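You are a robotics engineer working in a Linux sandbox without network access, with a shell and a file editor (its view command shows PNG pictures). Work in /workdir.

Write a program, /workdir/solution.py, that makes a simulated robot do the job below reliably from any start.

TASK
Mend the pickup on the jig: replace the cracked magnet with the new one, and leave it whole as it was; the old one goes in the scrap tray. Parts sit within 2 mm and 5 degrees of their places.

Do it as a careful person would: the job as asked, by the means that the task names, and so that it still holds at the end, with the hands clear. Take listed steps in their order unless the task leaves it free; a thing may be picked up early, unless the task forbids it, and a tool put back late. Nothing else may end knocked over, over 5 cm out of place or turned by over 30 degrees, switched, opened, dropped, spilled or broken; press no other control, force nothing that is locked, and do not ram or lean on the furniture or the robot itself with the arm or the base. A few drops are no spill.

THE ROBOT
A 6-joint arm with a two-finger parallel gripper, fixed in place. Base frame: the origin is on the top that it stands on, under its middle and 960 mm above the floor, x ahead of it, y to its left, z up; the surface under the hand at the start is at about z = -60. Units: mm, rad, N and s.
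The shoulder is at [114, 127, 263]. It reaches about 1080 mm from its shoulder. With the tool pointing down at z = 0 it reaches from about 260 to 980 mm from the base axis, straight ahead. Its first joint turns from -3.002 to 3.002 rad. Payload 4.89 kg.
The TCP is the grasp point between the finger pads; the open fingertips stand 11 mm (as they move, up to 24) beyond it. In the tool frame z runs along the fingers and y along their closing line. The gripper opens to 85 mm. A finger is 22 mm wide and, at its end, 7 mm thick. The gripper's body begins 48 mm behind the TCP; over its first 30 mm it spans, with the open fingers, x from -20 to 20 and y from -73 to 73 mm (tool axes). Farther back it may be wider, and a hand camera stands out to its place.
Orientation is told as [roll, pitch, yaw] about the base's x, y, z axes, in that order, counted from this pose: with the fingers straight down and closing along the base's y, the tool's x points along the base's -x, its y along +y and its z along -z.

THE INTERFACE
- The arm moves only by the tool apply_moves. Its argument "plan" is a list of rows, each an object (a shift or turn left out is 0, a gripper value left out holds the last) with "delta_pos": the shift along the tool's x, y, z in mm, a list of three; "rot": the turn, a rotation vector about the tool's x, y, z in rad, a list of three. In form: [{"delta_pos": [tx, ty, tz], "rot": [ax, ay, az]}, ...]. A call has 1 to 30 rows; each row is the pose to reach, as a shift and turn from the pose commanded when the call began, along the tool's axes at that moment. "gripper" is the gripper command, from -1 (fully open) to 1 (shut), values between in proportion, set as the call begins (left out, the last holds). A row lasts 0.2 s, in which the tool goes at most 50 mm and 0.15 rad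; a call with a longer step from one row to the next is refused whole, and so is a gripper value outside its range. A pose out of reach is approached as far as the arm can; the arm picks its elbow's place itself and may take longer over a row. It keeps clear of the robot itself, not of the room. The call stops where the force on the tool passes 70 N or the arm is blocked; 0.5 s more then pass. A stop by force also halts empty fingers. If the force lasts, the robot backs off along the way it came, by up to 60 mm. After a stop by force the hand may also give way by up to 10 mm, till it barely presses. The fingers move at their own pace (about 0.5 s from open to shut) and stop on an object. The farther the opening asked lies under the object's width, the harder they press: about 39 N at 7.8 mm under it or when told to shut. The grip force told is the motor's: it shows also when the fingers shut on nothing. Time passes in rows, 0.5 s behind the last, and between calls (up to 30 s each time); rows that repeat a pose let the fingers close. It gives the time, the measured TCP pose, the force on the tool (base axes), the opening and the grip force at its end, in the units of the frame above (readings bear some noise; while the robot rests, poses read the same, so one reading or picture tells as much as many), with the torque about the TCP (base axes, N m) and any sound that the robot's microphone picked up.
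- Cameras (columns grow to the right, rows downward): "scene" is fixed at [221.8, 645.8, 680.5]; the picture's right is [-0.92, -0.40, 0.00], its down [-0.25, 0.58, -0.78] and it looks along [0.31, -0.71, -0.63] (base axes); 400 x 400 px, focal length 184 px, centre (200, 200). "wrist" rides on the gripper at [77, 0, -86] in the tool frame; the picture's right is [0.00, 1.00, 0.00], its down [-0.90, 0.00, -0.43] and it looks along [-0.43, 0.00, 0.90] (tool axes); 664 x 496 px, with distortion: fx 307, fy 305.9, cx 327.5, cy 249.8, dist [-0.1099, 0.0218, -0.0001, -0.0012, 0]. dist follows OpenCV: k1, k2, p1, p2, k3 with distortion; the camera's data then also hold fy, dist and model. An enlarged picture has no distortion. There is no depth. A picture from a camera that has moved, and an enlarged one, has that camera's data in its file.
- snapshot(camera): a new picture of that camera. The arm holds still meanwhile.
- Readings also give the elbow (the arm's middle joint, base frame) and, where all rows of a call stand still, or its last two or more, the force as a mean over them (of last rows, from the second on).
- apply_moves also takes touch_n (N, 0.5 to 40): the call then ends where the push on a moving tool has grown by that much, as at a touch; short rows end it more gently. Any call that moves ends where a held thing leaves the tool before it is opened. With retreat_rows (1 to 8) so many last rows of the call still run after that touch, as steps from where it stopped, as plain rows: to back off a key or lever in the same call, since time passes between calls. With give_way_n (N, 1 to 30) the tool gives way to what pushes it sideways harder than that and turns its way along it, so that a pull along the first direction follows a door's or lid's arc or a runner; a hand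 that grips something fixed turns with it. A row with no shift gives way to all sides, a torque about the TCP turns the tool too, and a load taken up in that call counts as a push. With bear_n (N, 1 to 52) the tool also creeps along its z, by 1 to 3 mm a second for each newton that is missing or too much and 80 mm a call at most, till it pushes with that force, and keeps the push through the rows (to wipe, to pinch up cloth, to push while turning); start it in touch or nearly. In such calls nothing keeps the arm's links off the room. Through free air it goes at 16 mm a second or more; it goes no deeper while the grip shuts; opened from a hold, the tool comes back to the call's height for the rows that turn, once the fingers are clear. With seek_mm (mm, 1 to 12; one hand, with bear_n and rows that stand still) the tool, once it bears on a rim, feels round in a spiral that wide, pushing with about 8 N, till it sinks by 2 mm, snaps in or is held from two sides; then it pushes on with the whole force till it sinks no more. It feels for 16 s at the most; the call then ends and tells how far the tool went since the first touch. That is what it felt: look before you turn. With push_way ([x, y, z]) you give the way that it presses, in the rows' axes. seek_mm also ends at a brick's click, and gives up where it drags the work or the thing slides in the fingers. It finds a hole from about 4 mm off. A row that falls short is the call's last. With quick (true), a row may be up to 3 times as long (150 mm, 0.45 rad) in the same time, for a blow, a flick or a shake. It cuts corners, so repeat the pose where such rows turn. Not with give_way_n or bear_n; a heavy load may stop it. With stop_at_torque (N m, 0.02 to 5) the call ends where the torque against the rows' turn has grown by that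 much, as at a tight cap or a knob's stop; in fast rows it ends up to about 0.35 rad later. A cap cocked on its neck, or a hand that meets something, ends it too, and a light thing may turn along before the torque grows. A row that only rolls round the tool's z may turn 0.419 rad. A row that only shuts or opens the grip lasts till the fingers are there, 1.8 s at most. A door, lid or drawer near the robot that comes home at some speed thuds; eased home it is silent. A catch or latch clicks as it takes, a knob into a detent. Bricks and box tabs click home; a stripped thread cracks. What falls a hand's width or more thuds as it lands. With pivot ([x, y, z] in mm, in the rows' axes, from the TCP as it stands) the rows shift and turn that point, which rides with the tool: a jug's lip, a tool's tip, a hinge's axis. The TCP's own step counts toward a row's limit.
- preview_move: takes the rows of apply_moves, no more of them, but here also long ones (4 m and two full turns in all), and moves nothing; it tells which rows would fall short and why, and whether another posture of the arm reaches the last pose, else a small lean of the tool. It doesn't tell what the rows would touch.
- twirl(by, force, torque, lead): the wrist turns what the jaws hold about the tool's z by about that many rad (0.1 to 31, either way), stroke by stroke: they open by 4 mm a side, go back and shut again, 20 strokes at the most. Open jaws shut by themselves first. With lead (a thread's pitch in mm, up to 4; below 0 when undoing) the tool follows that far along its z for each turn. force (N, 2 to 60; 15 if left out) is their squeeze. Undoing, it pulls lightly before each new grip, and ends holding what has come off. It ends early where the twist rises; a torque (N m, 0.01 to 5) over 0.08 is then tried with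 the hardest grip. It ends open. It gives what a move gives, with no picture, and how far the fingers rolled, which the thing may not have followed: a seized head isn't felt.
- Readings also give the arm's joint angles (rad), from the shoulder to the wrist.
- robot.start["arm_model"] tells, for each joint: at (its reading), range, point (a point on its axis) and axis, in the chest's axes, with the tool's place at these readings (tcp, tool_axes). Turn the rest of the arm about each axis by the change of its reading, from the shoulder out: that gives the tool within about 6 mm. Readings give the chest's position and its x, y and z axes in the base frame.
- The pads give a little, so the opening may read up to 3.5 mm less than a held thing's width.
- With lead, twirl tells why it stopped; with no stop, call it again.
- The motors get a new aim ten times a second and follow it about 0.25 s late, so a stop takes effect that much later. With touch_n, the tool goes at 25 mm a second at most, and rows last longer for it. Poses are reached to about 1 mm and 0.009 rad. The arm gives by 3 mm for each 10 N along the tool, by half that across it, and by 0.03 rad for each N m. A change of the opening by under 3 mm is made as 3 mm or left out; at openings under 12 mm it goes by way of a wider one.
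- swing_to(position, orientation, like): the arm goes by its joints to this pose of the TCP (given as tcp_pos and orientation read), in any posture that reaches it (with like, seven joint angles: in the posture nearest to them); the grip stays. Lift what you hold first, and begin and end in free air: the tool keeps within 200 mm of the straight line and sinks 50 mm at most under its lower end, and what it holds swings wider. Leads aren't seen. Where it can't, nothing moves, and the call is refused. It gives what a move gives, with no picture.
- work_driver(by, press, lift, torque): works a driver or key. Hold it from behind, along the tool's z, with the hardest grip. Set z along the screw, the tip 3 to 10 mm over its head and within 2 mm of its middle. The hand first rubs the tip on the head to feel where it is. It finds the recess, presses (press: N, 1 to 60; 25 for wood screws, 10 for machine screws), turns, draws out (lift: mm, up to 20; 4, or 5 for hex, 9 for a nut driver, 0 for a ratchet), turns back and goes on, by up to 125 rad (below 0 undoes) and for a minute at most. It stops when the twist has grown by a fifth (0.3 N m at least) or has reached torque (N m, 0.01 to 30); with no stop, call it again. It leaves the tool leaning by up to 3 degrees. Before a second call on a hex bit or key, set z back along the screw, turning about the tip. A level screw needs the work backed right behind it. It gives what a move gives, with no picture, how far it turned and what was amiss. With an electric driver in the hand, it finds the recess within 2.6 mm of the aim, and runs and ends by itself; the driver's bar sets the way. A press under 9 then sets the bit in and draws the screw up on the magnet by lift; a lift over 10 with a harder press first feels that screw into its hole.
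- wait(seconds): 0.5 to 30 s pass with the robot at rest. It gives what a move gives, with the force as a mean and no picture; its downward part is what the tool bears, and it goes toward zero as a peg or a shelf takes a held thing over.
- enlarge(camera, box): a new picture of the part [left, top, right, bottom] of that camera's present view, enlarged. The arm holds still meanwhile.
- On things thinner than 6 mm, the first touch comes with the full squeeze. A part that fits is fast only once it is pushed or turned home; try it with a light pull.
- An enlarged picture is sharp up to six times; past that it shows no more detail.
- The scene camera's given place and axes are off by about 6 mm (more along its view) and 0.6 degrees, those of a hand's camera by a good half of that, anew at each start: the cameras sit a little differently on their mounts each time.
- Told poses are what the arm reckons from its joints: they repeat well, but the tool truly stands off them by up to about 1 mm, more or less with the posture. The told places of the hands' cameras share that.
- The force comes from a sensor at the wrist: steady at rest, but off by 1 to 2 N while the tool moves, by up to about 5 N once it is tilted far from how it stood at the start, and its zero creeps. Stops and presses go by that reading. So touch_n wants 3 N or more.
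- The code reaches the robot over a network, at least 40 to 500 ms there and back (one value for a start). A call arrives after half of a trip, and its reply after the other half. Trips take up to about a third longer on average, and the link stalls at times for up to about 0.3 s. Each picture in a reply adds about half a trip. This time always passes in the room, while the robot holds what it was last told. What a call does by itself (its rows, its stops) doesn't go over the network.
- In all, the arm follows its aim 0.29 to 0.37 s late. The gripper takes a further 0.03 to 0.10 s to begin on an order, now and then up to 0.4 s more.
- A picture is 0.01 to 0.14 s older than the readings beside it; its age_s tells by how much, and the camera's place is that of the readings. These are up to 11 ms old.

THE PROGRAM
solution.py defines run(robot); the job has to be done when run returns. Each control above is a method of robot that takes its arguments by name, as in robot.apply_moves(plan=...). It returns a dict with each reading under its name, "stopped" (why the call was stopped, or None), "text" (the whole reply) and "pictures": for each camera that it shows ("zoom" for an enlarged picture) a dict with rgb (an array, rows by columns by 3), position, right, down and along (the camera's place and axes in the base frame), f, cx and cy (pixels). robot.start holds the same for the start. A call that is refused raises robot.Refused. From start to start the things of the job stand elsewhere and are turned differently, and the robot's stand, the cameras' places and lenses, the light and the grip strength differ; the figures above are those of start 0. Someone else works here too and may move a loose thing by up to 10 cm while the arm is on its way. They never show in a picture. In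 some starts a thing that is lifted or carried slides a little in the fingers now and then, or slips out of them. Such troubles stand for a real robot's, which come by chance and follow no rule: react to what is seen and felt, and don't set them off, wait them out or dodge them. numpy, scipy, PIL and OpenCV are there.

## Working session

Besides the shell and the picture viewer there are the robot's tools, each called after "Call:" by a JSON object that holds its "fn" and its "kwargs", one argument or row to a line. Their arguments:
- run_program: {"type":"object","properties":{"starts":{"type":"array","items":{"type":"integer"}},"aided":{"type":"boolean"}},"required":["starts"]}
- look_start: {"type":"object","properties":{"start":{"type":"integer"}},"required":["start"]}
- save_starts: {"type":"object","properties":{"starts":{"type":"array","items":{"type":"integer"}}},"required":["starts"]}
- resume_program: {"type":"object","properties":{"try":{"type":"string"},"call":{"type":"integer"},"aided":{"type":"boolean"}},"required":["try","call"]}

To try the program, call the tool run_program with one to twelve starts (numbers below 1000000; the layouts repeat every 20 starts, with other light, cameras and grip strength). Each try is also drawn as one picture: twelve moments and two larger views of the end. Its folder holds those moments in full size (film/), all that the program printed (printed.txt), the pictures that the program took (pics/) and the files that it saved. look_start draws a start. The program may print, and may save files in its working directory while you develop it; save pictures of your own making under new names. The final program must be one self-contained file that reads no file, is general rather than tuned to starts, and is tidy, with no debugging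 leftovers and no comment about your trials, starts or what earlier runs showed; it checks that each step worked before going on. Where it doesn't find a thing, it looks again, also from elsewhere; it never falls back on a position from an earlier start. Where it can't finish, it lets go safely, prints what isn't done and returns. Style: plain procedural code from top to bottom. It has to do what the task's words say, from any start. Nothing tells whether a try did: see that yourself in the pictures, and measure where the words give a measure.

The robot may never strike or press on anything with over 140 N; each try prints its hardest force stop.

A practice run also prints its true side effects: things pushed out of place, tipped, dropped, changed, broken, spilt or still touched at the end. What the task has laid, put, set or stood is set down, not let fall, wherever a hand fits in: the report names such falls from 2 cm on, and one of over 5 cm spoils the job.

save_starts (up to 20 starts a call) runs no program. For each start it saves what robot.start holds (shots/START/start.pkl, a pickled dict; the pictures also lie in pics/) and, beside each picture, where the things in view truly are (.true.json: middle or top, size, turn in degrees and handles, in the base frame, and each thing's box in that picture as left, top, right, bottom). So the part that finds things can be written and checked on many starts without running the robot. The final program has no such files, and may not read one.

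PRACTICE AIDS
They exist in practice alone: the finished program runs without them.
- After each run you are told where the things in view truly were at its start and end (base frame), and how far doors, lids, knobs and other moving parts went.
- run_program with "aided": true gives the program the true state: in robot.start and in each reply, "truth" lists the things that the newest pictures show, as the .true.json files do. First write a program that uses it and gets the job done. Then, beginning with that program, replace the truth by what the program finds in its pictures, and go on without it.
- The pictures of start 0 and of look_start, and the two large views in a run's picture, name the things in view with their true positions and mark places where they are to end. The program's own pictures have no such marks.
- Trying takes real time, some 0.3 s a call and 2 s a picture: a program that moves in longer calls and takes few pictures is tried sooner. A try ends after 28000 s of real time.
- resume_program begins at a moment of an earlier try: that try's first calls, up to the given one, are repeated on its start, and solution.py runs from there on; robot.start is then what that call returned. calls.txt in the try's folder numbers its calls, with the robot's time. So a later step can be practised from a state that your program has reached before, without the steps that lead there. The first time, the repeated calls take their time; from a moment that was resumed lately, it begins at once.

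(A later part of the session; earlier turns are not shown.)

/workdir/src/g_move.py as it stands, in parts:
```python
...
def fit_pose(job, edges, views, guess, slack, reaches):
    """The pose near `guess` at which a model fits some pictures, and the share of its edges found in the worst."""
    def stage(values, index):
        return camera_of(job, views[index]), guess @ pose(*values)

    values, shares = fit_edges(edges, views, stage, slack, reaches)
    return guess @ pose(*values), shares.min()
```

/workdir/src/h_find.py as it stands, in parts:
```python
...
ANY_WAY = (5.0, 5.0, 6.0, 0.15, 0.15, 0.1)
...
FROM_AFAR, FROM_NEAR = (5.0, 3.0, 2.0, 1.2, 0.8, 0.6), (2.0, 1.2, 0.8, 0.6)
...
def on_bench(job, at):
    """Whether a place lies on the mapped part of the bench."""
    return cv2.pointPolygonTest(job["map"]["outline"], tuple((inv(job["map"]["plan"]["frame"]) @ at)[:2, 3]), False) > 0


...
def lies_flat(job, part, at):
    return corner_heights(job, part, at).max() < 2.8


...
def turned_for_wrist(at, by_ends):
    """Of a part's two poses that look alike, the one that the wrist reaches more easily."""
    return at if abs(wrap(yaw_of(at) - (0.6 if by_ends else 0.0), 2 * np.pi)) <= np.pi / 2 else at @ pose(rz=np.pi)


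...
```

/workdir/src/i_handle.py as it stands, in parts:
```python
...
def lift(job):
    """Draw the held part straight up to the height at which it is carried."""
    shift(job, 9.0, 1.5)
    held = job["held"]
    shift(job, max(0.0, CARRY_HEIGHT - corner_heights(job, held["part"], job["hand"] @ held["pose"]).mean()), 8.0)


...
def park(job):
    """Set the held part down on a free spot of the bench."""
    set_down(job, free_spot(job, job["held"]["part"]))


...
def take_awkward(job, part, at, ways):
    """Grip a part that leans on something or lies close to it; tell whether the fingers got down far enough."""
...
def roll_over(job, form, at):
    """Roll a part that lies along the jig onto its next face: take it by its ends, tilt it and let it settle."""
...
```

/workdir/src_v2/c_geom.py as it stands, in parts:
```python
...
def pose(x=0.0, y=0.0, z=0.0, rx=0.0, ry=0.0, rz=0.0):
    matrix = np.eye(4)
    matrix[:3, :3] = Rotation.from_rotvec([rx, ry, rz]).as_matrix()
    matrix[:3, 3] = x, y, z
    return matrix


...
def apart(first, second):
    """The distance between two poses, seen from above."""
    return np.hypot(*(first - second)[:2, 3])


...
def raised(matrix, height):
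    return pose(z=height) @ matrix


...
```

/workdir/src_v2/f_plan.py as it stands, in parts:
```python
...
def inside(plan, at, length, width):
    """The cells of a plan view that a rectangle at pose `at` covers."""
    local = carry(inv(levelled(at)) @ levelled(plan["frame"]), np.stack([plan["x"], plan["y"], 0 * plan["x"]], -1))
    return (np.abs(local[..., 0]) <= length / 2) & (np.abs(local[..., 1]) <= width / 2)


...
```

```bash
cd /workdir && cat src/h_find.py
```

```text
# ---------------------------------------------------------------- finding things

ON_THE_LEVEL = (5.0, 5.0, 1e-3, 1e-5, 1e-5, 0.1)    # slack of a pose whose height is known
ANY_WAY = (5.0, 5.0, 6.0, 0.15, 0.15, 0.1)
A_LITTLE = (0.5, 0.5, 0.5, 0.01, 0.01, 0.01)
SURE, LIKELY = 0.52, 0.33                           # how well the pictures must bear out a find
FROM_AFAR, FROM_NEAR = (5.0, 3.0, 2.0, 1.2, 0.8, 0.6), (2.0, 1.2, 0.8, 0.6)


def find_jig(job):
    """Sweep the arm's reach for the jig, and measure it from straight above."""
    go_to_height(job, max(job["aim"][2, 3], job["bench"] + 380.0))
    for x, y in ((620, 130), (620, -100), (620, 360), (450, 130), (800, 130), (550, -300), (450, 550)):
        view = overview(job, x, y, 490.0)
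        plan = plan_view(view, camera_of(job, view), pose(x, y, job["bench"] + 15.0), (450, 260), 2.5)
        for score, rough in match_pattern(plan, JIG_PATTERN, 2):
            if score < 0.72 or np.hypot(*rough[:2, 3]) > 950.0:
                continue
            travel(job, viewpoint(job, rough[:3, 3], SIDEWAYS, 230.0))
            view = close_up(job, rough[:3, 3], 220.0)
            rough = match_pattern(plan_view(view, camera_of(job, view), levelled(rough), (110, 70), 1.0),
                                  JIG_PATTERN, 1)[0][1]
            jig, share = fit_pose(job, BOARD_EDGES, [view], levelled(rough, job["bench"]),
                                  (8.0, 8.0, 20.0, 1e-5, 1e-5, 0.1), (7.0,) + FROM_AFAR)
            dbg("jig", score, np.round(six(jig), 3), share)  # DBG
            if share > 0.6:
                return pose(*jig[:3, 3], rz=wrap(yaw_of(jig)))
    raise Mishap("the jig is not in sight")


def calibrate(job, jig):
    """Feel the height of the pickup, then find how the camera sits on its mount from views round the jig."""
    top = jig @ pose(z=COVER_TOP + finger_reach(0.0))
    travel(job, raised(top, 40.0), 0.0)
    over = feel_down(job, top[2, 3] + 4.0, 19.0) + 4.0
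    if abs(over) > 14.0:
        raise Mishap("the cover is not at the height at which it was seen")
    jig = raised(jig, over)
    job["bench"] = jig[2, 3]
    shift(job, 50.0)
    middle, views = carry(jig, [0.0, 0.0, 12.0]), []
    for turn, lean in ((1.0, 0.0), (0.0, 0.325), (0.0, -0.1), (-1.0, 0.325), (-1.0, -0.15)):
        travel(job, viewpoint(job, middle, yaw_of(jig) + turn * np.pi / 2, 200.0, lean))
        views.append(close_up(job, middle, 170.0))

    def stage(values, index):
        return views[index]["told"] @ pose(*values[:6]), jig @ pose(values[6], values[7], rz=values[8])

    values, shares = fit_edges(JIG_EDGES, views, stage, (4, 4, 4, 0.008, 0.008, 0.008, 5, 5, 0.03),
                               (9.0, 7.0) + FROM_AFAR)
    dbg("calib", np.round(values, 4), np.round(six(stage(values, 0)[1]), 3), np.round(shares, 2))  # DBG
    if np.median(shares) < 0.55:
        raise Mishap("the views of the jig do not agree")
    job["mount"], job["jig"] = pose(*values[:6]), stage(values, 0)[1]


def map_bench(job):
    """Map the bare mat round the jig, and how far it is from the bench's edge and from bulky things."""
    jig = job["jig"]
    view = overview(job, jig[0, 3], jig[1, 3] - 15.0, 400.0)
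    plan = plan_view(view, camera_of(job, view), jig, (300, 200), 2.5)
    taken = cv2.morphologyEx((surfaces(plan)["mat"] < 0.5).astype(np.uint8), cv2.MORPH_CLOSE, np.ones((3, 3)))
    regions = cv2.connectedComponents(1 - taken, connectivity=4)[1]
    near_jig = regions[inside(plan, jig, 200.0, 110.0) & (taken == 0)]
    if not len(near_jig):
        raise Mishap("no bare bench is in sight")
    mat = regions == np.bincount(near_jig).argmax()
    _, blobs, stats, _ = cv2.connectedComponentsWithStats((~mat & ~inside(plan, jig, 160.0, 70.0)).astype(np.uint8))
    bulky = (stats[blobs, cv2.CC_STAT_AREA] * plan["cell"] ** 2 > 6000.0) & (blobs > 0)
    job["map"] = {"plan": plan, "mat": mat & ~inside(plan, jig, 156.0, 62.0),
                  "outline": cv2.convexHull(np.stack([plan["x"][mat], plan["y"][mat]], 1).astype(np.float32)),
                  "from bulky": cv2.distanceTransform((~bulky).astype(np.uint8), cv2.DIST_L2, 3) * plan["cell"]}
    keep("map", job, view, "", jig)  # DBG


def on_bench(job, at):
    """Whether a place lies on the mapped part of the bench."""
    return cv2.pointPolygonTest(job["map"]["outline"], tuple((inv(job["map"]["plan"]["frame"]) @ at)[:2, 3]), False) > 0


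def find_tray(job):
    """The pose of the red scrap tray."""
    for view, x, y in overviews_round(job, job["places"].get("tray", job["jig"])):
        plan = plan_view(view, camera_of(job, view), pose(x, y, job["bench"] + 22.0), (380, 200), 2.0)
        red = cv2.morphologyEx((surfaces(plan)["red"] > 0.5).astype(np.uint8), cv2.MORPH_CLOSE, np.ones((3, 3)))
        red = cv2.morphologyEx(red, cv2.MORPH_OPEN, np.ones((7, 7)))
        for contour in cv2.findContours(red, cv2.RETR_EXTERNAL, cv2.CHAIN_APPROX_SIMPLE)[0]:
            (column, row), sides, degrees = cv2.minAreaRect(contour)
            size = np.array(sorted(sides, reverse=True)) * plan["cell"]
            if np.abs(size - TRAY_SIZE - 8.0).max() < 18.0 and cv2.contourArea(contour) > 0.8 * np.prod(sides):
                yaw = wrap(np.radians(degrees + (90 if sides[0] < sides[1] else 0)))
                job["places"]["tray"] = levelled(cell_pose(plan, round(row), round(column), yaw), job["bench"])
                dbg("tray", np.round(six(job["places"]["tray"]), 2), size)  # DBG
                return job["places"]["tray"]
    raise Mishap("the scrap tray is not in sight")


def middle_of(part, at):
    return carry(at, [0.0, 0.0, part["size"][2]])


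def corner_heights(job, part, at):
    """How high over the bench the corners of a part's underside lie."""
    length, width = part["size"][:2]
    corners = [(x * length / 2, y * width / 2, 0.0) for x in (-1, 1) for y in (-1, 1)]
    return carry(at, corners)[:, 2] - job["bench"]


def lies_flat(job, part, at):
    return corner_heights(job, part, at).max() < 2.8


def grip_on(part, by_ends):
    """The hand's pose in a part's frame when it holds the part, and the width that it then holds."""
    width = part["size"][0 if by_ends else 1]
    return pose(z=part["tips"] + finger_reach(width), rz=SIDEWAYS if by_ends else 0.0), width


def turned_for_wrist(at, by_ends):
    """Of a part's two poses that look alike, the one that the wrist reaches more easily."""
    return at if abs(wrap(yaw_of(at) - (0.6 if by_ends else 0.0), 2 * np.pi)) <= np.pi / 2 else at @ pose(rz=np.pi)


def view_over_grip(job, part, at, by_ends, height):
    """A picture from over the pose in which the hand would take a part."""
    travel(job, raised(levelled(at, max(at[2, 3], job["bench"])) @ grip_on(part, by_ends)[0], height))
    return close_up(job, middle_of(part, at), 125.0)


def guess_from_above(job, part, view, place):
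    """How well a picture from above shows a part near a place, at any height, and the pose that it seems to have."""
    matches = []
    for height in (0.0, 12.0, 24.0, 36.0):
        frame = pose(*place[:2, 3], job["bench"] + height + part["size"][2])
        matches += match_pattern(plan_view(view, camera_of(job, view), frame, (84, 68), 0.8), part["pattern"], 2)
    best = 0.0, None
    for score, top in sorted(matches, key=lambda match: -match[0])[:5]:
        at, share = fit_pose(job, part["edges"], [view], raised(top, -part["size"][2]), ANY_WAY, FROM_AFAR)
        if score > 0.62 and score * share > best[0] and on_bench(job, at):
            best = score * share, turned_for_wrist(at, part["by_ends"])
    return best


def fit_in_depth(job, part, views, guess):
    """How well pictures from several sides agree on a part near a guess, and on what pose."""
    level = levelled(guess)
    starts = [guess] + [raised(level, rise) for rise in (0.0, 6.0, -6.0, 12.0, -12.0)]
    starts += [raised(level, rise) @ pose(rx=roll, ry=pitch) for rise in (0.0, 7.0, -7.0)
               for roll, pitch in ((0.0, 0.3), (0.0, -0.3), (0.35, 0.0), (-0.35, 0.0))]
    best = 0.0, None
    for start in starts:
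        at = fit_pose(job, part["edges"], views, start, ANY_WAY, FROM_AFAR)[0]
        shares = [fit_pose(job, part["edges"], [view], at, A_LITTLE, FROM_NEAR[1:])[1] for view in views]
        agreement = (np.mean(shares) + np.min(shares)) / 2
        if -2.8 < corner_heights(job, part, at).min() < COVER_TOP + 3.0 and agreement > best[0]:
            best = agreement, at
        if best[0] > 0.85:
            break
    return best


def measure_loose(job, part, place):
    """Measure a part that may lie near a place, from above and from two sides.

    Returns how sure the find is (0 to 1), the form in which the part lies, its pose and the picture from above.
    """
    point = np.r_[place[:2, 3], job["bench"] + 10.0]
    travel(job, viewpoint(job, point, SIDEWAYS, 200.0))
    above = close_up(job, point, 185.0)
    keep("above", job, above, part["name"], place)  # DBG
    best = 0.0, part, None, above
    for form in (part, *part["toppled"]):
        likeness, guess = guess_from_above(job, form, above, place)
        dbg("loose", part["name"], form["size"], round(float(likeness), 2), guess is not None and np.round(six(guess), 2))  # DBG
        if likeness < max(0.5, best[0]):
            continue
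        views = [above] + [view_over_grip(job, form, turned_for_wrist(guess, by_ends), by_ends, 55.0)
                           for by_ends in (not form["by_ends"], form["by_ends"])]
        agreement, at = fit_in_depth(job, form, views, guess)
        for v in views: keep("loose", job, v, part["name"] + "|" + str([t is form for t in (part, *part["toppled"])].index(True)), guess if at is None else at)  # DBG
        dbg("     ", form is part, round(agreement, 2), at is not None and (np.round(six(at), 3), np.round(corner_heights(job, form, at), 1)))  # DBG
        if likeness * agreement > best[0]:
            if lies_flat(job, form, at):
                at = fit_pose(job, form["edges"], views[-1:], levelled(at), ON_THE_LEVEL, FROM_NEAR)[0]
                at = levelled(at, job["bench"])
            best = likeness * agreement, form, at, above
        if best[0] > 0.8:
            break
    return best


def likely_places(job, part):
    """Places at which to look closely for a loose part: where it was last, what wide pictures suggest, all round."""
    last = job["places"].get(part["name"])
    centre, radius = (job["jig"], 300.0) if last is None else (last, 170.0)
    grid = [pose(x, y) @ centre for y in (0, 55, -55, 110, -110) for x in (0, 80, -80) if x or y]
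    tried = []
    if last is not None:
        yield last
    for view, x, y in overviews_round(job, centre):
        plan = plan_view(view, camera_of(job, view), pose(x, y, job["bench"] + part["size"][2]), (300, 170), 1.25)
        plan["rgb"][~inside(plan, centre, 2 * radius + 80.0, 2 * radius + 80.0)] = np.nan
        matches = match_pattern(plan, part["pattern"], 3)
        keep("wide", job, view, part["name"], plan["frame"])  # DBG
        dbg("seek", part["name"], [(round(float(a), 2), np.round(six(b)[[0, 1, 5]], 1)) for a, b in matches])  # DBG
        for place in [top for score, top in matches if score > 0.78] + [job["jig"]] + grid:
            new = all(apart(place, other) > 25.0 for other in tried)
            if new and apart(place, centre) < radius and on_bench(job, place):
                tried.append(place)
                yield place


def find_loose(job, part):
    """The form in which a loose part lies, its pose and a picture of it from above."""
    finds = []
    for place in likely_places(job, part):
        finds.append(measure_loose(job, part, place))
        if finds[-1][0] > SURE:
            break
    finds = [find for find in finds if find[0] > LIKELY + 0.12 * (find[1] is not part)]
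    if not finds:
        raise Mishap(f"the {part['name']} is not in sight")
    _, form, at, view = max(finds, key=lambda find: find[0])
    job["places"][part["name"]] = at
    return form, at, view


def measure_seated(job, part, seat):
    """The pose of a part that sits in the pickup, seen from over its grip; None if it is not there."""
    view = view_over_grip(job, part, seat, part["by_ends"], 32.0)
    at, share = fit_pose(job, part["edges"], [view], seat, ON_THE_LEVEL, FROM_NEAR)
    dbg("seated", part["name"], np.round(six(inv(seat) @ at), 3), round(share, 2))  # DBG
    keep("seated", job, view, part["name"], seat)  # DBG
    return at if share > 0.5 and matches_seat(at, seat) else None


def matches_seat(at, seat):
    return apart(at, seat) < 2.0 and abs(wrap(yaw_of(at) - yaw_of(seat))) < 0.06


def hand_room(part):
    """Length and width of the bench that a part and the open fingers round it take up."""
    length, width = part["size"][:2]
    return (length + 32.0, 28.0) if part["by_ends"] else (length, width + 32.0)


def others_on_bench(job, part):
    """The other parts that were last known to lie on the bench, with their places."""
    places = [(other, job["places"].get(other["name"])) for other in PARTS if other["name"] != part["name"]]
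    return [(other, place) for other, place in places if place is not None and place[2, 3] < job["bench"] + 18.0]


def free_spot(job, part):
    """A pose near the jig at which a part can be set down and taken again, with room to spare if there is any."""
    plan = job["map"]["plan"]
    free = job["map"]["mat"].copy()
    for other, place in others_on_bench(job, part):
        free &= ~inside(plan, place, *hand_room(other))
    for spot in job["bad spots"]:
        free &= ~inside(plan, spot, 60.0, 40.0)
    reach = np.linalg.norm(carry(plan["frame"], np.stack([plan["x"], plan["y"], 0 * plan["x"]], -1)), axis=-1)
    distance = np.hypot(plan["x"], plan["y"])
    if "toppled" not in part:    # it is going to be rolled, which takes room for the tilted hand
        distance += 100.0 * ((plan["y"] < 0.0) | (np.abs(plan["x"]) > 190.0))
    cost = np.full(free.shape, np.inf)
    for margin, berth, penalty in ((10.0, 25.0, 0.0), (7.0, 15.0, 25.0), (4.0, 8.0, 70.0)):
        cells = [int((side + 2 * margin) / plan["cell"]) | 1 for side in hand_room(part)]
        room = (free & (job["map"]["from bulky"] > berth)).astype(np.uint8)
        fits = (cv2.erode(room, np.ones(cells[::-1]), borderValue=0) > 0) & (reach > 330.0) & (reach < 900.0)
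        cost = np.where(fits, np.minimum(cost, distance + penalty), cost)
    if cost.min() > 320.0:
        raise Mishap(f"there is no room on the bench for the {part['name']}")
    return cell_pose(plan, *np.unravel_index(np.argmin(cost), cost.shape))
```

```bash
cd /workdir && cat src/i_handle.py src/j_steps.py dbg_tail.py
```

```text
# ---------------------------------------------------------------- taking and setting down

def close_on(job, part, at, width):
    """Shut the fingers on a part at a known pose, and check that they hold it as they should."""
    opening = job["width"]
    job["places"][part["name"]] = at
    set_opening(job, max(0.0, width - 12.0))    # no farther: empty fingers would reach down into the bench
    if abs(job["width"] - width) > 2.5:
        set_opening(job, opening)
        raise Mishap(f"the fingers did not get hold of the {part['name']}")
    job["held"] = {"part": part, "width": job["width"], "pose": inv(job["hand"]) @ at}


def take(job, part, at):
    """Grip a level part in its middle. Beside a thin one, the fingertips first feel for what it lies on."""
    grip, width = grip_on(part, part["by_ends"])
    opening = width + 11.0
    if apart(job["aim"], at) > 15.0:
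        travel(job, raised(at @ grip, 50.0), opening)
    set_opening(job, opening)
    move(job, raised(at @ grip, part["size"][2] + 4.0))
    if part["tips"] < 1.0:
        over = feel_down(job, at[2, 3] + finger_reach(opening), 3.0)
        dbg("floor", over)  # DBG
        blocked = abs(over) > 2.0
        if not blocked:
            at = raised(at, over)
            move(job, at @ grip)
    else:
        blocked = move(job, at @ grip, 2.0, touch=5.0)
    if blocked:
        job["hindered"].add(part["name"])
        raise Mishap(f"the fingers do not get down beside the {part['name']}")
    close_on(job, part, at, width)


def lift(job):
    """Draw the held part straight up to the height at which it is carried."""
    shift(job, 9.0, 1.5)
    held = job["held"]
    shift(job, max(0.0, CARRY_HEIGHT - corner_heights(job, held["part"], job["hand"] @ held["pose"]).mean()), 8.0)


def carry_over(job, place):
    """Carry the held part to over a place; returns the hand's pose with the part at that place."""
    hand = place @ inv(job["held"]["pose"])
    move(job, raised(hand, job["bench"] + CARRY_HEIGHT - place[2, 3]), 20.0)
    return hand


def release(job):
    """Open the fingers a little, and draw them up clear of the part."""
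    held, job["held"] = job["held"], None
    job["places"][held["part"]["name"]] = levelled(job["hand"] @ held["pose"])
    set_opening(job, held["width"] + 9.0)
    shift(job, held["part"]["size"][2] + 8.0, 6.0)


def set_down(job, place):
    """Set the held part down at a place, by touch."""
    part = job["held"]["part"]
    hand = carry_over(job, place)
    over = feel_down(job, hand[2, 3] + max(0.0, place[2, 3] - lowest_fingertip(hand, job["width"])), 7.0)
    dbg("set down", part["name"], np.round(six(place), 2), over)  # DBG
    if abs(over) > 6.5:
        job["bad spots"].append(place)
        raise Mishap(f"the {part['name']} does not come to rest where it should")
    release(job)


def park(job):
    """Set the held part down on a free spot of the bench."""
    set_down(job, free_spot(job, job["held"]["part"]))


def slanted_grip(part, at, by_ends, aside):
    """The hand's pose and the width held, for a part that may lean: the pads lie flat on it, the hand stays upright."""
    grip, width = grip_on(part, by_ends)
    hand, tips = turned_for_wrist(at, by_ends) @ grip @ pose(aside), pose(z=-finger_reach(width))
    return hand @ tips @ pose(ry=np.arctan2(hand[2, 0], hand[2, 2])) @ inv(tips), width


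def ways_to_grip(job, part, at, view):
    """The ways to take a loose part, as (how much hinders the fingers, by its ends, off its middle), best first."""
    camera, (length, breadth, height) = camera_of(job, view), part["size"]
    plan = plan_view(view, camera, levelled(at, at[2, 3] + 2.0), (60, 50), 0.5)
    clutter = surfaces(plan)["not mat"]
    for other, place in others_on_bench(job, part):
        clutter[inside(plan, place, *other["size"][:2])] = 1.0
    parallax = pose(*(at - camera)[:2, 3] * height / (camera[2, 3] - at[2, 3] - height))
    for seen in (at, parallax @ at):
        clutter[inside(plan, seen, length + 4.0, breadth + 4.0)] = 0.0
    clutter *= 1.0 if at[2, 3] < job["bench"] + 18.0 else 0.2
    options = [(True, aside) for aside in (0.0, -7.0, 7.0)]
    options += [(False, aside) for aside in (0.0, -6.0, 6.0, -12.0, 12.0, -18.0, 18.0)]
    ways = []
    for by_ends, aside in options:
        hand, width = slanted_grip(part, at, by_ends, aside)
        advance = finger_reach(width) - finger_reach(width + 9.0)
        short = max(0.0, job["bench"] - lowest_fingertip(hand @ pose(z=-advance), width + 9.0))
        tips = levelled(hand @ pose(z=-finger_reach(width)))
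        in_the_way = clutter[inside(plan, tips, 26.0, width + 28.0)].sum() * plan["cell"] ** 2 / 600.0
        cost = in_the_way + short / (height - part["tips"]) + abs(aside) / 300
        ways.append((cost + 0.05 * (by_ends != part["by_ends"]), by_ends, aside))
    return sorted(ways)


def grip_depth(part, at, hand, width):
    """How far, on average, the pad that reaches less far would cover the face of a part."""
    size = np.array(part["size"])
    depths = []
    for side in (-0.5, 0.5):
        tips = carry(inv(at) @ hand, [(x, side * width, -finger_reach(width)) for x in np.linspace(-11, 11, 23)])
        tips = tips[(np.abs(tips[:, :2]) < size[:2] / 2 + 2.5).all(1)]
        depths.append(np.clip(size[2] - tips[:, 2], 0.0, size[2]).sum() / max(len(tips), size[1] * 0.8, 1.0))
    return min(depths)


def take_awkward(job, part, at, ways):
    """Grip a part that leans on something or lies close to it; tell whether the fingers got down far enough."""
    for _, by_ends, aside in ways:
        hand, width = slanted_grip(part, at, by_ends, aside)
        advance = finger_reach(width) - finger_reach(width + 9.0)
        ready = hand @ pose(z=part["size"][2] + 12.0)
        travel(job, raised(ready, 25.0), width + 9.0)
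        if not move(job, ready, 5.0, touch=4.0):
            move(job, hand @ pose(z=-advance - 1.0), 1.0, touch=3.5)
            move(job, job["aim"] @ pose(z=advance + 0.3))
        depth = grip_depth(part, at, job["hand"], width)
        dbg("awkward", by_ends, aside, depth)  # DBG
        if depth > 0.5 * (part["size"][2] - part["tips"]) + 0.4:
            close_on(job, part, turned_for_wrist(at, by_ends), width)
            return True
        move(job, job["aim"] @ pose(z=part["size"][2] + 12.0), 5.0)
    return False


def roll_over(job, form, at):
    """Roll a part that lies along the jig onto its next face: take it by its ends, tilt it and let it settle."""
    length, width, height = form["size"]
    lean, roll = 0.4, max(1.25, np.arctan2(width, height) + 0.3)
    at = pose(*at[:3, 3], rz=wrap(yaw_of(at)))
    past_middle = min(4.0, (height / 2 - 0.4 - 11.0 * np.sin(lean)) / np.cos(lean))
    hand = at @ pose(z=height / 2, rz=-SIDEWAYS) @ pose(ry=-lean) @ pose(z=finger_reach(length) - past_middle)
    travel(job, hand @ pose(z=35.0), length + 9.0)
    if move(job, hand, 2.0, touch=4.0) and job["hand"][2, 3] > hand[2, 3] + 1.0:
        raise Mishap(f"the fingers do not get down beside the {form['name']}")
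    close_on(job, form, at, length)
    middle = (width * np.sin(roll) + height * np.cos(roll)) / 2
    hand = at @ pose(z=middle, rx=-roll) @ pose(z=-height / 2) @ inv(job["held"]["pose"])
    hand = raised(hand, max(0.0, job["bench"] - lowest_fingertip(hand, length)))
    shift(job, width / 2 + 8.0, 3.0)
    move(job, raised(hand, 12.0))
    over = feel_down(job, hand[2, 3], 5.0)
    dbg("rolled", form["name"], over)  # DBG
    release(job)
    move(job, raised(levelled(job["aim"]), 50.0))


def clear_round(job, part, at):
    """Move the other loose parts away that lie close to a part."""
    for other, place in others_on_bench(job, part):
        if apart(place, at) < 70.0:
            form, other_at, view = find_loose(job, other)
            if take_awkward(job, form, other_at, ways_to_grip(job, form, other_at, view)):
                lift(job)
                park(job)


def lay_out(job, part):
    """Find a loose part and see to it that it lies upright on the bench with room for the fingers; returns its pose."""
    parked = False
    for _ in range(7):
        form, at, view = find_loose(job, part)
        ways = ways_to_grip(job, form, at, view)
        dbg("ways", [(round(float(a), 2), b, c) for a, b, c in ways[:4]])  # DBG
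        limit = 0.08 if parked else 0.03 * (part["name"] not in job["hindered"])
        roomy = any(way[0] < limit and way[1:] == (form["by_ends"], 0.0) for way in ways)
        if lies_flat(job, form, at) and roomy and form is part:
            return at
        if lies_flat(job, form, at) and roomy and parked:
            roll_over(job, form, at)
        elif take_awkward(job, form, at, ways):
            lift(job)
            park(job)
            parked = True
        else:
            clear_round(job, part, at)
            raise Mishap(f"the fingers find no room beside the {part['name']}")
    raise Mishap(f"the {part['name']} does not lie upright")


# ---------------------------------------------------------------- putting parts into the pickup

def fetch_over(job, part, seat):
    """Take a loose part and bring it over its seat, with pictures of how it sits in the fingers before and after."""
    take(job, part, lay_out(job, part))
    held = job["held"]
    guess = job["hand"] @ held["pose"]
    view = close_up(job, middle_of(part, guess), 105.0)
    slack = (3.0, 3.0, 1e-3, 1e-5, 1e-5, 0.05) if part["by_ends"] else (5.0, 1.0, 1e-3, 1e-5, 1e-5, 0.02)
    at, first_share = fit_pose(job, part["edges"], [view], guess, slack, FROM_AFAR[1:])
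    dbg("held", part["name"], np.round(six(inv(guess) @ at), 3), round(first_share, 2))  # DBG
    keep("held", job, view, part["name"], at)  # DBG
    before_camera = inv(camera_of(job, view)) @ at
    held["pose"] = inv(job["hand"]) @ at
    lift(job)
    carry_over(job, seat)
    view = close_up(job, middle_of(part, job["hand"] @ held["pose"]), 105.0)
    guess = camera_of(job, view) @ before_camera
    at, share = fit_pose(job, part["edges"], [view], guess, (0.05, 0.05, 4.0, 1e-3, 1e-3, 1e-3), FROM_AFAR[1:])
    dbg("over seat", np.round(six(inv(guess) @ at), 3), round(share, 2), np.round(six(inv(seat) @ at), 3))  # DBG
    keep("held", job, view, part["name"], at)  # DBG
    held["pose"] = inv(job["hand"]) @ at
    if share < 0.45 * first_share or guess[2, 3] - at[2, 3] > 0.55 * (part["size"][2] - part["tips"]):
        raise Mishap(f"the {part['name']} has slid in the fingers")


def slide_in(job, direction):
    """Slide a part that has caught to and fro under light pressure; tell whether it dropped in."""
    start, level = job["aim"], job["hand"][2, 3]
    for reach in (0.9, -0.9, 1.8, -1.8, 2.7, -2.7, 3.6, -3.6):
        move(job, pose(*(reach * direction)) @ raised(start, -1.5), 1.0)
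        dropped = job["hand"][2, 3] < level - 0.6
        if dropped or abs(job["force"] @ direction) > 9.0:
            dbg("slid in", reach, dropped, job["force"])  # DBG
            move(job, pose(*((job["hand"] - job["aim"])[:3, 3] @ direction * direction)) @ job["aim"])
            return dropped
    move(job, start, 1.0)
    return False


def hop_in(job, lowest):
    """Try places round a part that has caught, without dragging it, until the hand gets down to `lowest`."""
    start = raised(job["aim"], 2.0)
    rings = [(radius, 2 * np.pi * (k / count + 0.25)) for radius, count in ((0.8, 4), (1.5, 8), (2.3, 12))
             for k in range(count)]
    for radius, angle in rings:
        go_to_height(job, start[2, 3], 2.0)
        move(job, pose(radius * np.cos(angle), radius * np.sin(angle)) @ start)
        if not go_to_height(job, lowest - 2.5, 1.0, touch=4.5) or job["hand"][2, 3] < lowest:
            dbg("hopped in", radius, round(angle, 2))  # DBG
            return True
        dbg("hop", radius, round(angle, 2), round(job["hand"][2, 3] - lowest, 2))  # DBG
    return False


def lower_into(job, seat):
    """Lower the held part into its seat by touch; where it catches, feel round for the way on."""
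    part = job["held"]["part"]
    hand = seat @ inv(job["held"]["pose"])
    home, deepest = hand[2, 3], hand[2, 3] - 6.0
    move(job, raised(hand, job["aim"][2, 3] - home))
    go_to_height(job, home + part["rim"] + 3.0, 3.0, touch=4.0)
    for _ in range(6):
        go_to_height(job, deepest, 1.0, touch=4.5)
        height = job["hand"][2, 3] - home
        dbg("lower", round(height, 2), np.round(six(inv(seat) @ job["hand"] @ job["held"]["pose"]), 3))  # DBG
        lowest, way = next((catch for catch in part["catches"] if height > catch[0]), (None, None))
        if way is None or height > part["rim"] + 3.0:
            break
        if not (hop_in(job, home + lowest) if way == "round" else slide_in(job, seat[:3, int(way == "across")])):
            break
    if job["hand"][2, 3] - home > part["catches"][0][0]:
        raise Mishap(f"the {part['name']} does not go into its seat")
    go_to_height(job, deepest, 1.0, touch=11.0)
    dbg("pushed", round(job["hand"][2, 3] - home, 2))  # DBG


def feel_top(job, part, at):
    """How much higher than in its seat a part's top stands, felt with the shut fingers from close over it."""
    set_opening(job, 0.0)
    heights = []
    for along in part["probes"]:
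        turn = SIDEWAYS if part["by_ends"] else 0.0
        top = at @ pose(along, 0.0, part["size"][2] + finger_reach(0.0), rz=turn)
        move(job, raised(top, 6.0))
        heights.append(feel_down(job, top[2, 3], 4.0))
        shift(job, 6.0, 3.0)
    dbg("top", part["name"], np.round(heights, 2))  # DBG
    return max(heights)


def is_seated(job, part):
    """Whether a part is seen in its seat, and felt to be down in it."""
    at = measure_seated(job, part, job["seats"][part["name"]])
    return at is not None and -2.0 < feel_top(job, part, at) < part["proud"]


def install(job, part, seat):
    """Put a loose part into its seat."""
    job["tried"].add(part["name"])
    fetch_over(job, part, seat)
    lower_into(job, seat)
    release(job)
    if not is_seated(job, part):
        raise Mishap(f"the {part['name']} does not sit as it should")
# ---------------------------------------------------------------- the steps of the job

def find_pickup(job):
    calibrate(job, find_jig(job))


def find_spare_and_tray(job):
    """Make sure of the new magnet and the tray before anything is taken apart."""
    map_bench(job)
    find_loose(job, NEW_MAGNET)
    find_tray(job)


def take_off(job, part, guess):
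    """Lift a part off the pickup, note its seat and park it. If it has slipped before, it may lie elsewhere."""
    name = part["name"]
    map_bench(job)
    at = measure_seated(job, part, job["seats"].get(name, guess))
    if at is not None:
        job["seats"].setdefault(name, at)
        take(job, part, at)
        lift(job)
        park(job)
    elif name in job["seats"]:
        lay_out(job, part)
    else:
        raise Mishap(f"the {name} is not in the pickup")


def take_cover_off(job):
    take_off(job, COVER, job["jig"] @ pose(z=PLATE_TOP))


def take_coil_off(job, coil):
    """The brightness of the coils' tops tells which row of pins each of them sits on."""
    if "rows" not in job:
        rows = [job["jig"] @ pose(0.0, y, SPACER_TOP) for y in (-COIL_ROW, COIL_ROW)]
        view = view_over_grip(job, coil, job["jig"] @ pose(z=SPACER_TOP), True, 32.0)
        light = [np.nanmedian(patch_tones(view, camera_of(job, view), row, 11.0, np.arange(-20, 21), (-5, 5))[0])
                 for row in rows]
        job["rows"] = {BLACK_COIL["name"]: rows[np.argmin(light)], CREAM_COIL["name"]: rows[np.argmax(light)]}
    take_off(job, coil, job["rows"][coil["name"]])


def find_slot(job):
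    """Measure the magnet's seat between the spacers."""
    view = view_over_grip(job, NEW_MAGNET, job["jig"] @ pose(z=PLATE_TOP), False, 32.0)
    jig, share = fit_pose(job, SPACER_EDGES, [view], job["jig"], ON_THE_LEVEL, FROM_NEAR)
    dbg("spacers", np.round(six(inv(job["jig"]) @ jig), 3), share)  # DBG
    if share < 0.5:
        raise Mishap("the spacers are not in sight")
    job["seats"][NEW_MAGNET["name"]] = jig @ pose(z=PLATE_TOP)


def lies_in_tray(job):
    """Whether the cracked magnet is seen down in the tray."""
    tray = find_tray(job)
    sureness, form, at, _ = measure_loose(job, OLD_MAGNET, tray)
    return (sureness > LIKELY and corner_heights(job, form, at).max() < 18.0
            and (np.abs((inv(tray) @ at)[:2, 3]) < TRAY_SIZE / 2 - 4.0).all())


def scrap_old_magnet(job):
    """Put the cracked magnet in the tray, from its seat or from where it has slipped to, unless it is there."""
    touched = OLD_MAGNET["name"] in job["places"]
    if touched and lies_in_tray(job):
        return
    map_bench(job)
    tray = find_tray(job)
    take(job, OLD_MAGNET, lay_out(job, OLD_MAGNET) if touched else job["seats"][NEW_MAGNET["name"]])
    lift(job)
    set_down(job, tray @ pose(z=TRAY_FLOOR))
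    if not lies_in_tray(job):
        raise Mishap("the cracked magnet does not lie in the tray")


def put_in(job, part):
    """Put a part into its seat, unless an earlier attempt has left it there."""
    if part["name"] not in job["tried"] or not is_seated(job, part):
        map_bench(job)
        install(job, part, job["seats"][part["name"]])


def gather_coils(job):
    """Ease the coils together on their pins so that the cover fits; returns the cover's seat, centred on them."""
    seat, coils = job["seats"][COVER["name"]], (BLACK_COIL, CREAM_COIL)
    opening, together = 48.0, 2 * COIL_ROW + BLACK_COIL["size"][1]
    hand = levelled(seat, job["bench"] + COIL_TOP - 5.0 + finger_reach(opening))
    travel(job, raised(hand, 14.0), opening)
    if not move(job, hand, 2.0, touch=5.0):
        set_opening(job, together)
        dbg("gathered", job["width"], job["force"])  # DBG
        set_opening(job, opening)
    view = view_over_grip(job, COVER, seat, False, 32.0)
    offsets = []
    for coil in coils:
        at, share = fit_pose(job, POLE_EDGES, [view], job["seats"][coil["name"]], ON_THE_LEVEL, FROM_NEAR)
        dbg("coil", np.round(six(inv(seat) @ at), 3), round(share, 2))  # DBG
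        if share < 0.5 or not matches_seat(at, job["seats"][coil["name"]]):
            put_in(job, coil)
            raise Mishap(f"the {coil['name']} was not seen in its seat")
        offsets.append((inv(seat) @ at)[1, 3])
    return seat @ pose(y=np.clip(np.mean(offsets), -0.6, 0.6))


def put_cover_on(job):
    """Lower the cover over the coils, and press on its top until it clicks and stands as high as at first."""
    seat = job["seats"][COVER["name"]]
    if COVER["name"] not in job["tried"] or not is_seated(job, COVER):
        map_bench(job)
        if COVER["name"] in job["tried"]:
            lay_out(job, COVER)
        install(job, COVER, gather_coils(job))
    for force in (28.0, 38.0):
        shift(job, -25.0, 1.0, touch=force)
        snapped = job["snapped"]
        dbg("press", snapped, job["force"])  # DBG
        shift(job, 6.0, 3.0)
        if feel_top(job, COVER, seat) < (0.9 if snapped else 0.5):
            return
    take(job, COVER, seat)
    raise Mishap("the cover does not click on")


def let_go(job):
    """After a mishap, set down whatever is still held and draw the hand up."""
    for attempt in range(5):
        try:
            if job["held"] and attempt < 3:
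                lift(job)
                park(job)
            elif job["held"]:
                shift(job, -CARRY_HEIGHT - 10.0, 2.0, touch=4.0)
                release(job)
            set_opening(job, max(job["width"], 12.0))
            go_to_height(job, max(job["aim"][2, 3], job["bench"] + CLEAR_HEIGHT), 10.0)
            return
        except (Mishap, job["robot"].Refused) as mishap:
            print(f"While letting go: {mishap}.")


def run(robot):
    job = {"robot": robot, "held": None, "bench": BENCH_GUESS, "mount": np.eye(4), "places": {}, "seats": {},
           "tried": set(), "hindered": set(), "bad spots": [], "lens": as_view(robot.start["pictures"]["wrist"])}
    note(job, robot.start)
    job["aim"], job["camera"] = job["hand"], inv(job["hand"]) @ job["lens"]["told"]
    steps = [("find the pickup", find_pickup, ()),
             ("find the new magnet and the tray", find_spare_and_tray, ()),
             ("take the cover off", take_cover_off, ()),
             ("take the cream coil off", take_coil_off, (CREAM_COIL,)),
             ("take the black coil off", take_coil_off, (BLACK_COIL,)),
             ("measure the magnet's seat", find_slot, ()),
             ("put the cracked magnet in the scrap tray", scrap_old_magnet, ()),
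             ("put the new magnet in", put_in, (NEW_MAGNET,)),
             ("put the black coil back", put_in, (BLACK_COIL,)),
             ("put the cream coil back", put_in, (CREAM_COIL,)),
             ("click the cover on", put_cover_on, ()),
             ("see that the cracked magnet is still in the tray", scrap_old_magnet, ())]
    for number, (label, step, arguments) in enumerate(steps):
        for _ in range(6):
            try:
                dbg("=====", label)  # DBG
                step(job, *arguments)
                break
            except (Mishap, robot.Refused) as mishap:
                print(f"Trying to {label}: {mishap}.")
                dbg("!!!!!", mishap)  # DBG
                let_go(job)
        else:
            print("Not done: " + "; ".join(left[0] for left in steps[number:]) + ".")
            return
    travel(job, raised(levelled(job["jig"]), 220.0))
    print("Done: the new magnet is in the closed pickup and the cracked one is in the scrap tray.")


np.set_printoptions(suppress=True, linewidth=200)
KEPT = []


def dbg(*a):
    with open("log.txt", "a") as f:
        print(*a, file=f)


def keep(kind, job, view, name, guess):
    import pickle
    KEPT.append(kind)
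    v = dict(view); v["rgb"] = np.clip(np.rint(view["rgb"]), 0, 255).astype(np.uint8)
    pickle.dump(dict(kind=kind, view=v, name=name, guess=guess, mount=job["mount"], hand=job["hand"], jig=job.get("jig"), bench=job["bench"]), open(f"k{len(KEPT):03d}_{kind}.pkl", "wb"))


DROP_RATE = 0.6
_move, DROPS = move, {}


def move(job, target, step=40.0, touch=None):
    robot, held = job["robot"], job["held"]
    DROPS["moves"] = DROPS.get("moves", 0) + 1
    if DROPS["moves"] > 850 and "truth" in robot.start:
        raise SystemExit("test cut off")
    if DROP_RATE and "truth" in robot.start and held and not touch and step > 4.0:
        if "rng" not in DROPS:
            DROPS["rng"] = np.random.default_rng(int(np.asarray(robot.start["pictures"]["wrist"]["rgb"]).sum()) % 100000)
        rng, name = DROPS["rng"], held["part"]["name"]
        key = name, name in job["tried"]
        far = apart(job["aim"], target)
        if key not in DROPS and rng.random() < DROP_RATE * (1.0 if far > 10 else 0.3):
            DROPS[key] = True
            a, b = euler_values(job["aim"]), euler_values(target)
            f = rng.uniform(0.0, 1.0)
            if far > 10:
                reach = min(1.0, 60.0 / far)
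                f = f * reach if apart(job["aim"], job["jig"]) < apart(target, job["jig"]) else 1 - f * reach
            _move(job, euler_pose(a + (b - a) * f), step)
            dbg("DROP", name, np.round(six(inv(job["jig"]) @ job["hand"] @ held["pose"]), 2))
            still = [{"delta_pos": [0.0, 0.0, 0.0], "rot": [0.0, 0.0, 0.0]}]
            robot.apply_moves(plan=still * 3, gripper=float(1 - 2 * (held["width"] + 8) / 85))
            robot.apply_moves(plan=[{"delta_pos": [0.0, 0.0, 0.0], "rot": [0.0, 0.0, 0.0]}])
            job["width"] = held["width"] + 8
            job["held"] = None
            job["places"][name] = levelled(job["hand"] @ held["pose"], job["bench"])
            raise Mishap(f"the {name} was let fall for the test")
    return _move(job, target, step, touch)
```

```bash
cd /workdir && cat t7.py && cat t3.py && cat lg.sh && ls runs | tail -40 && du -sh runs
```

```text
import sys,glob,pickle,re,time,numpy as np,cv2,dv
import solution as S
S.on_bench=lambda job,at:True
P={p['name']:p for p in S.PARTS}
def load(f):
    k=pickle.load(open(f,'rb')); k['view']['rgb']=k['view']['rgb'].astype(np.float32); return k
ims=[]
for f in sys.argv[1:]:
    k=load(f); job={'mount':k['mount'],'bench':k['bench']}; part=P[k['name']]; view=k['view']; matches=[]
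    for height in (0.0, 12.0, 24.0, 36.0):
        frame = S.pose(*k['guess'][:2, 3], job["bench"] + height + part["size"][2])
        matches += S.match_pattern(S.plan_view(view, S.camera_of(job, view), frame, (84, 68), 0.8), part["pattern"], 2)
    print(f); t=time.time(); R=[]
    for score, top in sorted(matches, key=lambda match: -match[0])[:4]:
        for rx in (-0.5,0,0.5):
          for ry in (-0.6,-0.3,0,0.3,0.6):
            at=top@S.pose(rx=rx,ry=ry)@S.pose(z=-part['size'][2])
            for rep in range(2):
                at, share = S.fit_pose(job, part["edges"], [view], at, (5,5,8,0.25,0.25,0.2), (7.0,)+S.FROM_AFAR)
            R.append((share,score,rx,ry,at))
    R.sort(key=lambda r:-r[0])
    for share,score,rx,ry,at in R[:4]: print('  ',round(float(share),2),round(float(score),2),rx,ry,np.round(S.carry(at,[0,0,part['size'][2]/2]),1),np.round(S.six(at)[3:],2))
    print(time.time()-t)
    ims.append(dv.overlay(vars(S),view,S.camera_of(job,view),R[0][4],part['edges']))
dv.tile(ims,4,sc=0.7)
import sys,glob,pickle,re,numpy as np,multiprocessing as mp,cv2
cv2.setNumThreads(1)
import solution as S
S.on_bench=lambda job,at:True
P={p['name']:p for p in S.PARTS}
def load(f):
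    k=pickle.load(open(f,'rb')); k['view']['rgb']=k['view']['rgb'].astype(np.float32); return k
def one(f):
    k=load(f); job={'mount':k['mount'],'bench':k['bench']}
    if NAME and NAME not in k['name']: return None
    part=P[AS or k['name']]
    out=f"{f[5:-10]} {k['name']} at={np.round(k['guess'][:2,3])}"; top=0
    for form in (part,)+part['toppled']:
        l,g=S.guess_from_above(job,form,k['view'],k['guess'])
        out+=f" | {l:.2f} {'' if l<0.5 else np.round(S.six(g)[[0,1,2,5]],1)}"; top=max(top,l)
    return out if top>0.5 else None
NAME,_,AS=sys.argv[1].partition('>')
if __name__=='__main__':
    T=[]
    for d in sys.argv[3:]:
        T+=sorted(glob.glob(d+'/k*_above.pkl'),key=lambda f:int(re.search(r'/k(\d+)',f)[1]))[:int(sys.argv[2])]
    print(len(T))
    with mp.Pool() as p:
        for o in p.imap(one,T):
            if o: print(o)
grep -v '^  move' runs/$1/log.txt | sed -e 's/array//g; s/  */ /g; s/[()]//g' | grep -v '^loose.* \(0.0 False\|0\.[0-4][0-9]* \[\)' | sed -E 's/(\.[0-9]{2})[0-9]+/\1/g; s/^ways \[([^,]*,[^,]*,[^,]*),.*/ways \1/' | cut -c1-150
017_start3
017_start4
017_start6
017_start7
017_start8
017_start9
018_start13
018_start14
018_start15
018_start16
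018_start17
018_start3
019_start16
019_start17
020_start0
020_start13
020_start14
020_start18
020_start2
020_start3
021_start14
021_start3
022_start0
022_start13
022_start14
022_start18
022_start2
022_start3
023_start1
023_start10
023_start11
023_start12
023_start14
023_start18
023_start4
023_start5
023_start6
023_start7
023_start8
023_start9
9.2G	runs
```

```bash
cd /workdir && cp -r src src_v3 && python3 - <<'P'
import re
def sub(f, a, b):
    s=open(f).read()
    assert s.count(a)==1, (f, a, s.count(a))
    open(f,'w').write(s.replace(a,b))

sub('src/h_find.py', '''    best = 0.0, None
    for score, top in sorted(matches, key=lambda match: -match[0])[:5]:
        at, share = fit_pose(job, part["edges"], [view], raised(top, -part["size"][2]), ANY_WAY, FROM_AFAR)
        if score > 0.62 and score * share > best[0] and on_bench(job, at):
            best = score * share, turned_for_wrist(at, part["by_ends"])
    return best
''', '''    matches = sorted(matches, key=lambda match: -match[0])[:5]
    starts = [(score, top, False) for score, top in matches if score > 0.62]
    starts += [(0.9 * score, top @ pose(rx=roll, ry=pitch), True) for score, top in matches[:3] if score > 0.76
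               for roll in (0.0, -0.5, 0.5) for pitch in (-0.3, 0.3, -0.6, 0.6, 0.0)]
    best = 0.0, None
    for score, top, leaning in starts:
        at = top @ pose(z=-part["size"][2])
        if leaning:
            if best[0] > 0.7:
                break
            at = fit_pose(job, part["edges"], [view], at, FAR_OVER, (7.0,) + FROM_AFAR)[0]
        at, share = fit_pose(job, part["edges"], [view], at, ANY_WAY, FROM_AFAR)
        if score * share > best[0] and on_bench(job, at):
            best = score * share, turned_for_wrist(at, part["by_ends"])
    return best
''')
sub('src/h_find.py', '''ANY_WAY = (5.0, 5.0, 6.0, 0.15, 0.15, 0.1)
''', '''ANY_WAY = (5.0, 5.0, 6.0, 0.15, 0.15, 0.1)
FAR_OVER = (5.0, 5.0, 8.0, 0.25, 0.25, 0.2)
''')
sub('src/h_find.py', '''    starts = [guess] + [raised(level, rise) for rise in (0.0, 6.0, -6.0, 12.0, -12.0)]
''', '''    starts = [raised(at, rise) for rise in (0.0, 6.0, -6.0, 12.0, -12.0) for at in (guess, level)]
''')
sub('src/h_find.py', '''    return (length + 32.0, 28.0) if part["by_ends"] else (length, width + 32.0)
''', '''    return (length + 32.0, max(width, 28.0)) if part["by_ends"] else (length, width + 32.0)
''')
sub('src/i_handle.py', '''    parallax = pose(*(at - camera)[:2, 3] * height / (camera[2, 3] - at[2, 3] - height))
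    for seen in (at, parallax @ at):
        clutter[inside(plan, seen, length + 4.0, breadth + 4.0)] = 0.0
''', '''    for level in np.linspace(0.0, height, 4):    # the part itself hides the bench, the more the higher it stands
        gain = level / (camera[2, 3] - at[2, 3] - level)
        seen = pose(*(at - camera)[:2, 3] * gain) @ at
        clutter[inside(plan, seen, length * (1 + gain) + 4.0, breadth * (1 + gain) + 4.0)] = 0.0
''')
sub('src/i_handle.py', '''        limit = 0.08 if parked else 0.03 * (part["name"] not in job["hindered"])
        roomy = any(way[0] < limit and way[1:] == (form["by_ends"], 0.0) for way in ways)
        if lies_flat(job, form, at) and roomy and form is part:
            return at
        if lies_flat(job, form, at) and roomy and parked:
            roll_over(job, form, at)
        elif take_awkward(job, form, at, ways):
            lift(job)
            park(job)
            parked = True
        else:
''', '''        roomy = any(way[0] < 0.03 and way[1:] == (form["by_ends"], 0.0) for way in ways)
        as_parked = spot is not None and apart(at, spot) < 15.0
        if lies_flat(job, form, at) and form is part and (as_parked or roomy and part["name"] not in job["hindered"]):
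            job["hindered"].discard(part["name"])
            return at
        if lies_flat(job, form, at) and as_parked:
            roll_over(job, form, at)
            spot = job["places"][part["name"]]
        elif take_awkward(job, form, at, ways):
            lift(job)
            park(job)
            spot = job["places"][part["name"]]
        else:
''')
sub('src/i_handle.py', '''    parked = False
    for _ in range(7):
''', '''    spot = None    # where the hand has last set the part down
    for _ in range(7):
''')
P
./build.sh; export OMP_NUM_THREADS=1; time python3 t3.py '' 400 runs/023_start18 2>&1 | tail -30
```

```text
023_start18/k015 cover at=[655. 210.] | 0.11  | 0.11  | 0.60 [662.3 199.  -61.9   0. ]
023_start18/k019 cover at=[686. 223.] | 0.52 [655.1 214.7 -23.   -0. ] | 0.39  | 0.64 [655.5 203.8 -64.6   0. ]
023_start18/k031 cover at=[686. 168.] | 0.48  | 0.33  | 0.72 [656.5 198.2 -63.5   0. ]
023_start18/k044 cover at=[606. 223.] | 0.70 [603.8 222.3 -37.8   0.2] | 0.52 [603.1 222.2 -42.4   0.2] | 0.21 
023_start18/k046 cover at=[599. 223.] | 0.67 [603.9 222.3 -36.8   0.2] | 0.53 [603.3 222.2 -42.2   0.2] | 0.13 
023_start18/k050 cover at=[699. 127.] | 0.49  | 0.34  | 0.50 [711.  120.9 -20.9  -0. ]
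023_start18/k054 cover at=[655. 210.] | 0.24  | 0.18  | 0.60 [661.9 199.1 -62.5   0. ]
023_start18/k058 cover at=[686. 223.] | 0.52 [655.1 214.3 -23.6   0. ] | 0.39  | 0.69 [654.8 204.3 -64.9   0. ]
023_start18/k070 cover at=[686. 168.] | 0.48  | 0.34  | 0.74 [656.2 198.2 -63.6   0. ]
023_start18/k078 cover at=[730. 118.] | 0.51 [705.4 118.8 -44.4   0. ] | 0.38  | 0.49 
023_start18/k087 cover at=[606. 223.] | 0.69 [603.6 222.5 -38.1   0.2] | 0.52 [602.9 222.4 -42.7   0.2] | 0.12 
023_start18/k089 cover at=[600. 223.] | 0.71 [603.7 222.5 -37.8   0.2] | 0.54 [603.1 222.4 -42.4   0.2] | 0.21 
023_start18/k093 cover at=[700. 127.] | 0.52 [701.4 121.8 -55.5  -0. ] | 0.36  | 0.50 [711.3 120.9 -21.   -0. ]
023_start18/k100 cover at=[655. 210.] | 0.51 [654.6 209.9 -47.9  -0. ] | 0.45  | 0.55 [662.  198.8 -62.2   0. ]
023_start18/k107 cover at=[686. 223.] | 0.53 [655.2 213.5 -23.6   0. ] | 0.38  | 0.65 [655.  203.2 -65.3   0. ]
023_start18/k119 cover at=[686. 168.] | 0.43  | 0.31  | 0.73 [656.3 197.9 -63.4   0. ]
023_start18/k124 cover at=[606. 113.] | 0.56 [671.6 101.8 -22.6  -1.5] | 0.33  | 0.40 
023_start18/k135 cover at=[606. 223.] | 0.69 [603.9 222.2 -38.    0.2] | 0.52 [603.1 222.1 -42.6   0.2] | 0.21 
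023_start18/k140 cover at=[600. 223.] | 0.69 [603.8 222.2 -37.5   0.2] | 0.53 [603.2 222.1 -42.2   0.2] | 0.14 
023_start18/k144 cover at=[700. 127.] | 0.51 [701.3 121.8 -55.2  -0. ] | 0.38  | 0.49 
023_start18/k148 cover at=[655. 210.] | 0.22  | 0.17  | 0.56 [661.7 198.6 -63.    0. ]
023_start18/k152 cover at=[686. 223.] | 0.52 [655.4 214.  -23.7  -0. ] | 0.40  | 0.65 [655.3 204.4 -65.1   0. ]
023_start18/k164 cover at=[686. 168.] | 0.42  | 0.33  | 0.71 [656.4 197.6 -63.2   0. ]
023_start18/k169 cover at=[606. 113.] | 0.51 [672.3 105.5 -33.6  -1.6] | 0.34  | 0.38 
023_start18/k180 cover at=[606. 223.] | 0.69 [603.9 222.4 -37.7   0.2] | 0.50 [603.2 222.3 -42.3   0.2] | 0.21 
023_start18/k185 cover at=[599. 223.] | 0.69 [603.9 222.5 -37.6   0.2] | 0.54 [603.3 222.4 -42.5   0.2] | 0.23 
023_start18/k189 cover at=[700. 127.] | 0.51 [701.5 121.8 -55.5  -0. ] | 0.34  | 0.50 
023_start18/k194 cover at=[686. 223.] | 0.54 [655.5 214.  -23.3  -0. ] | 0.40  | 0.68 [655.5 204.9 -63.9   0. ]
023_start18/k206 cover at=[686. 168.] | 0.48  | 0.33  | 0.74 [656.3 198.2 -63.5   0. ]
023_start18/k211 cover at=[606. 113.] | 0.52 [672.1 105.3 -33.5   1.6] | 0.34  | 0.39 
real	2m31.357s
user	4m57.681s
sys	0m0.386s
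```

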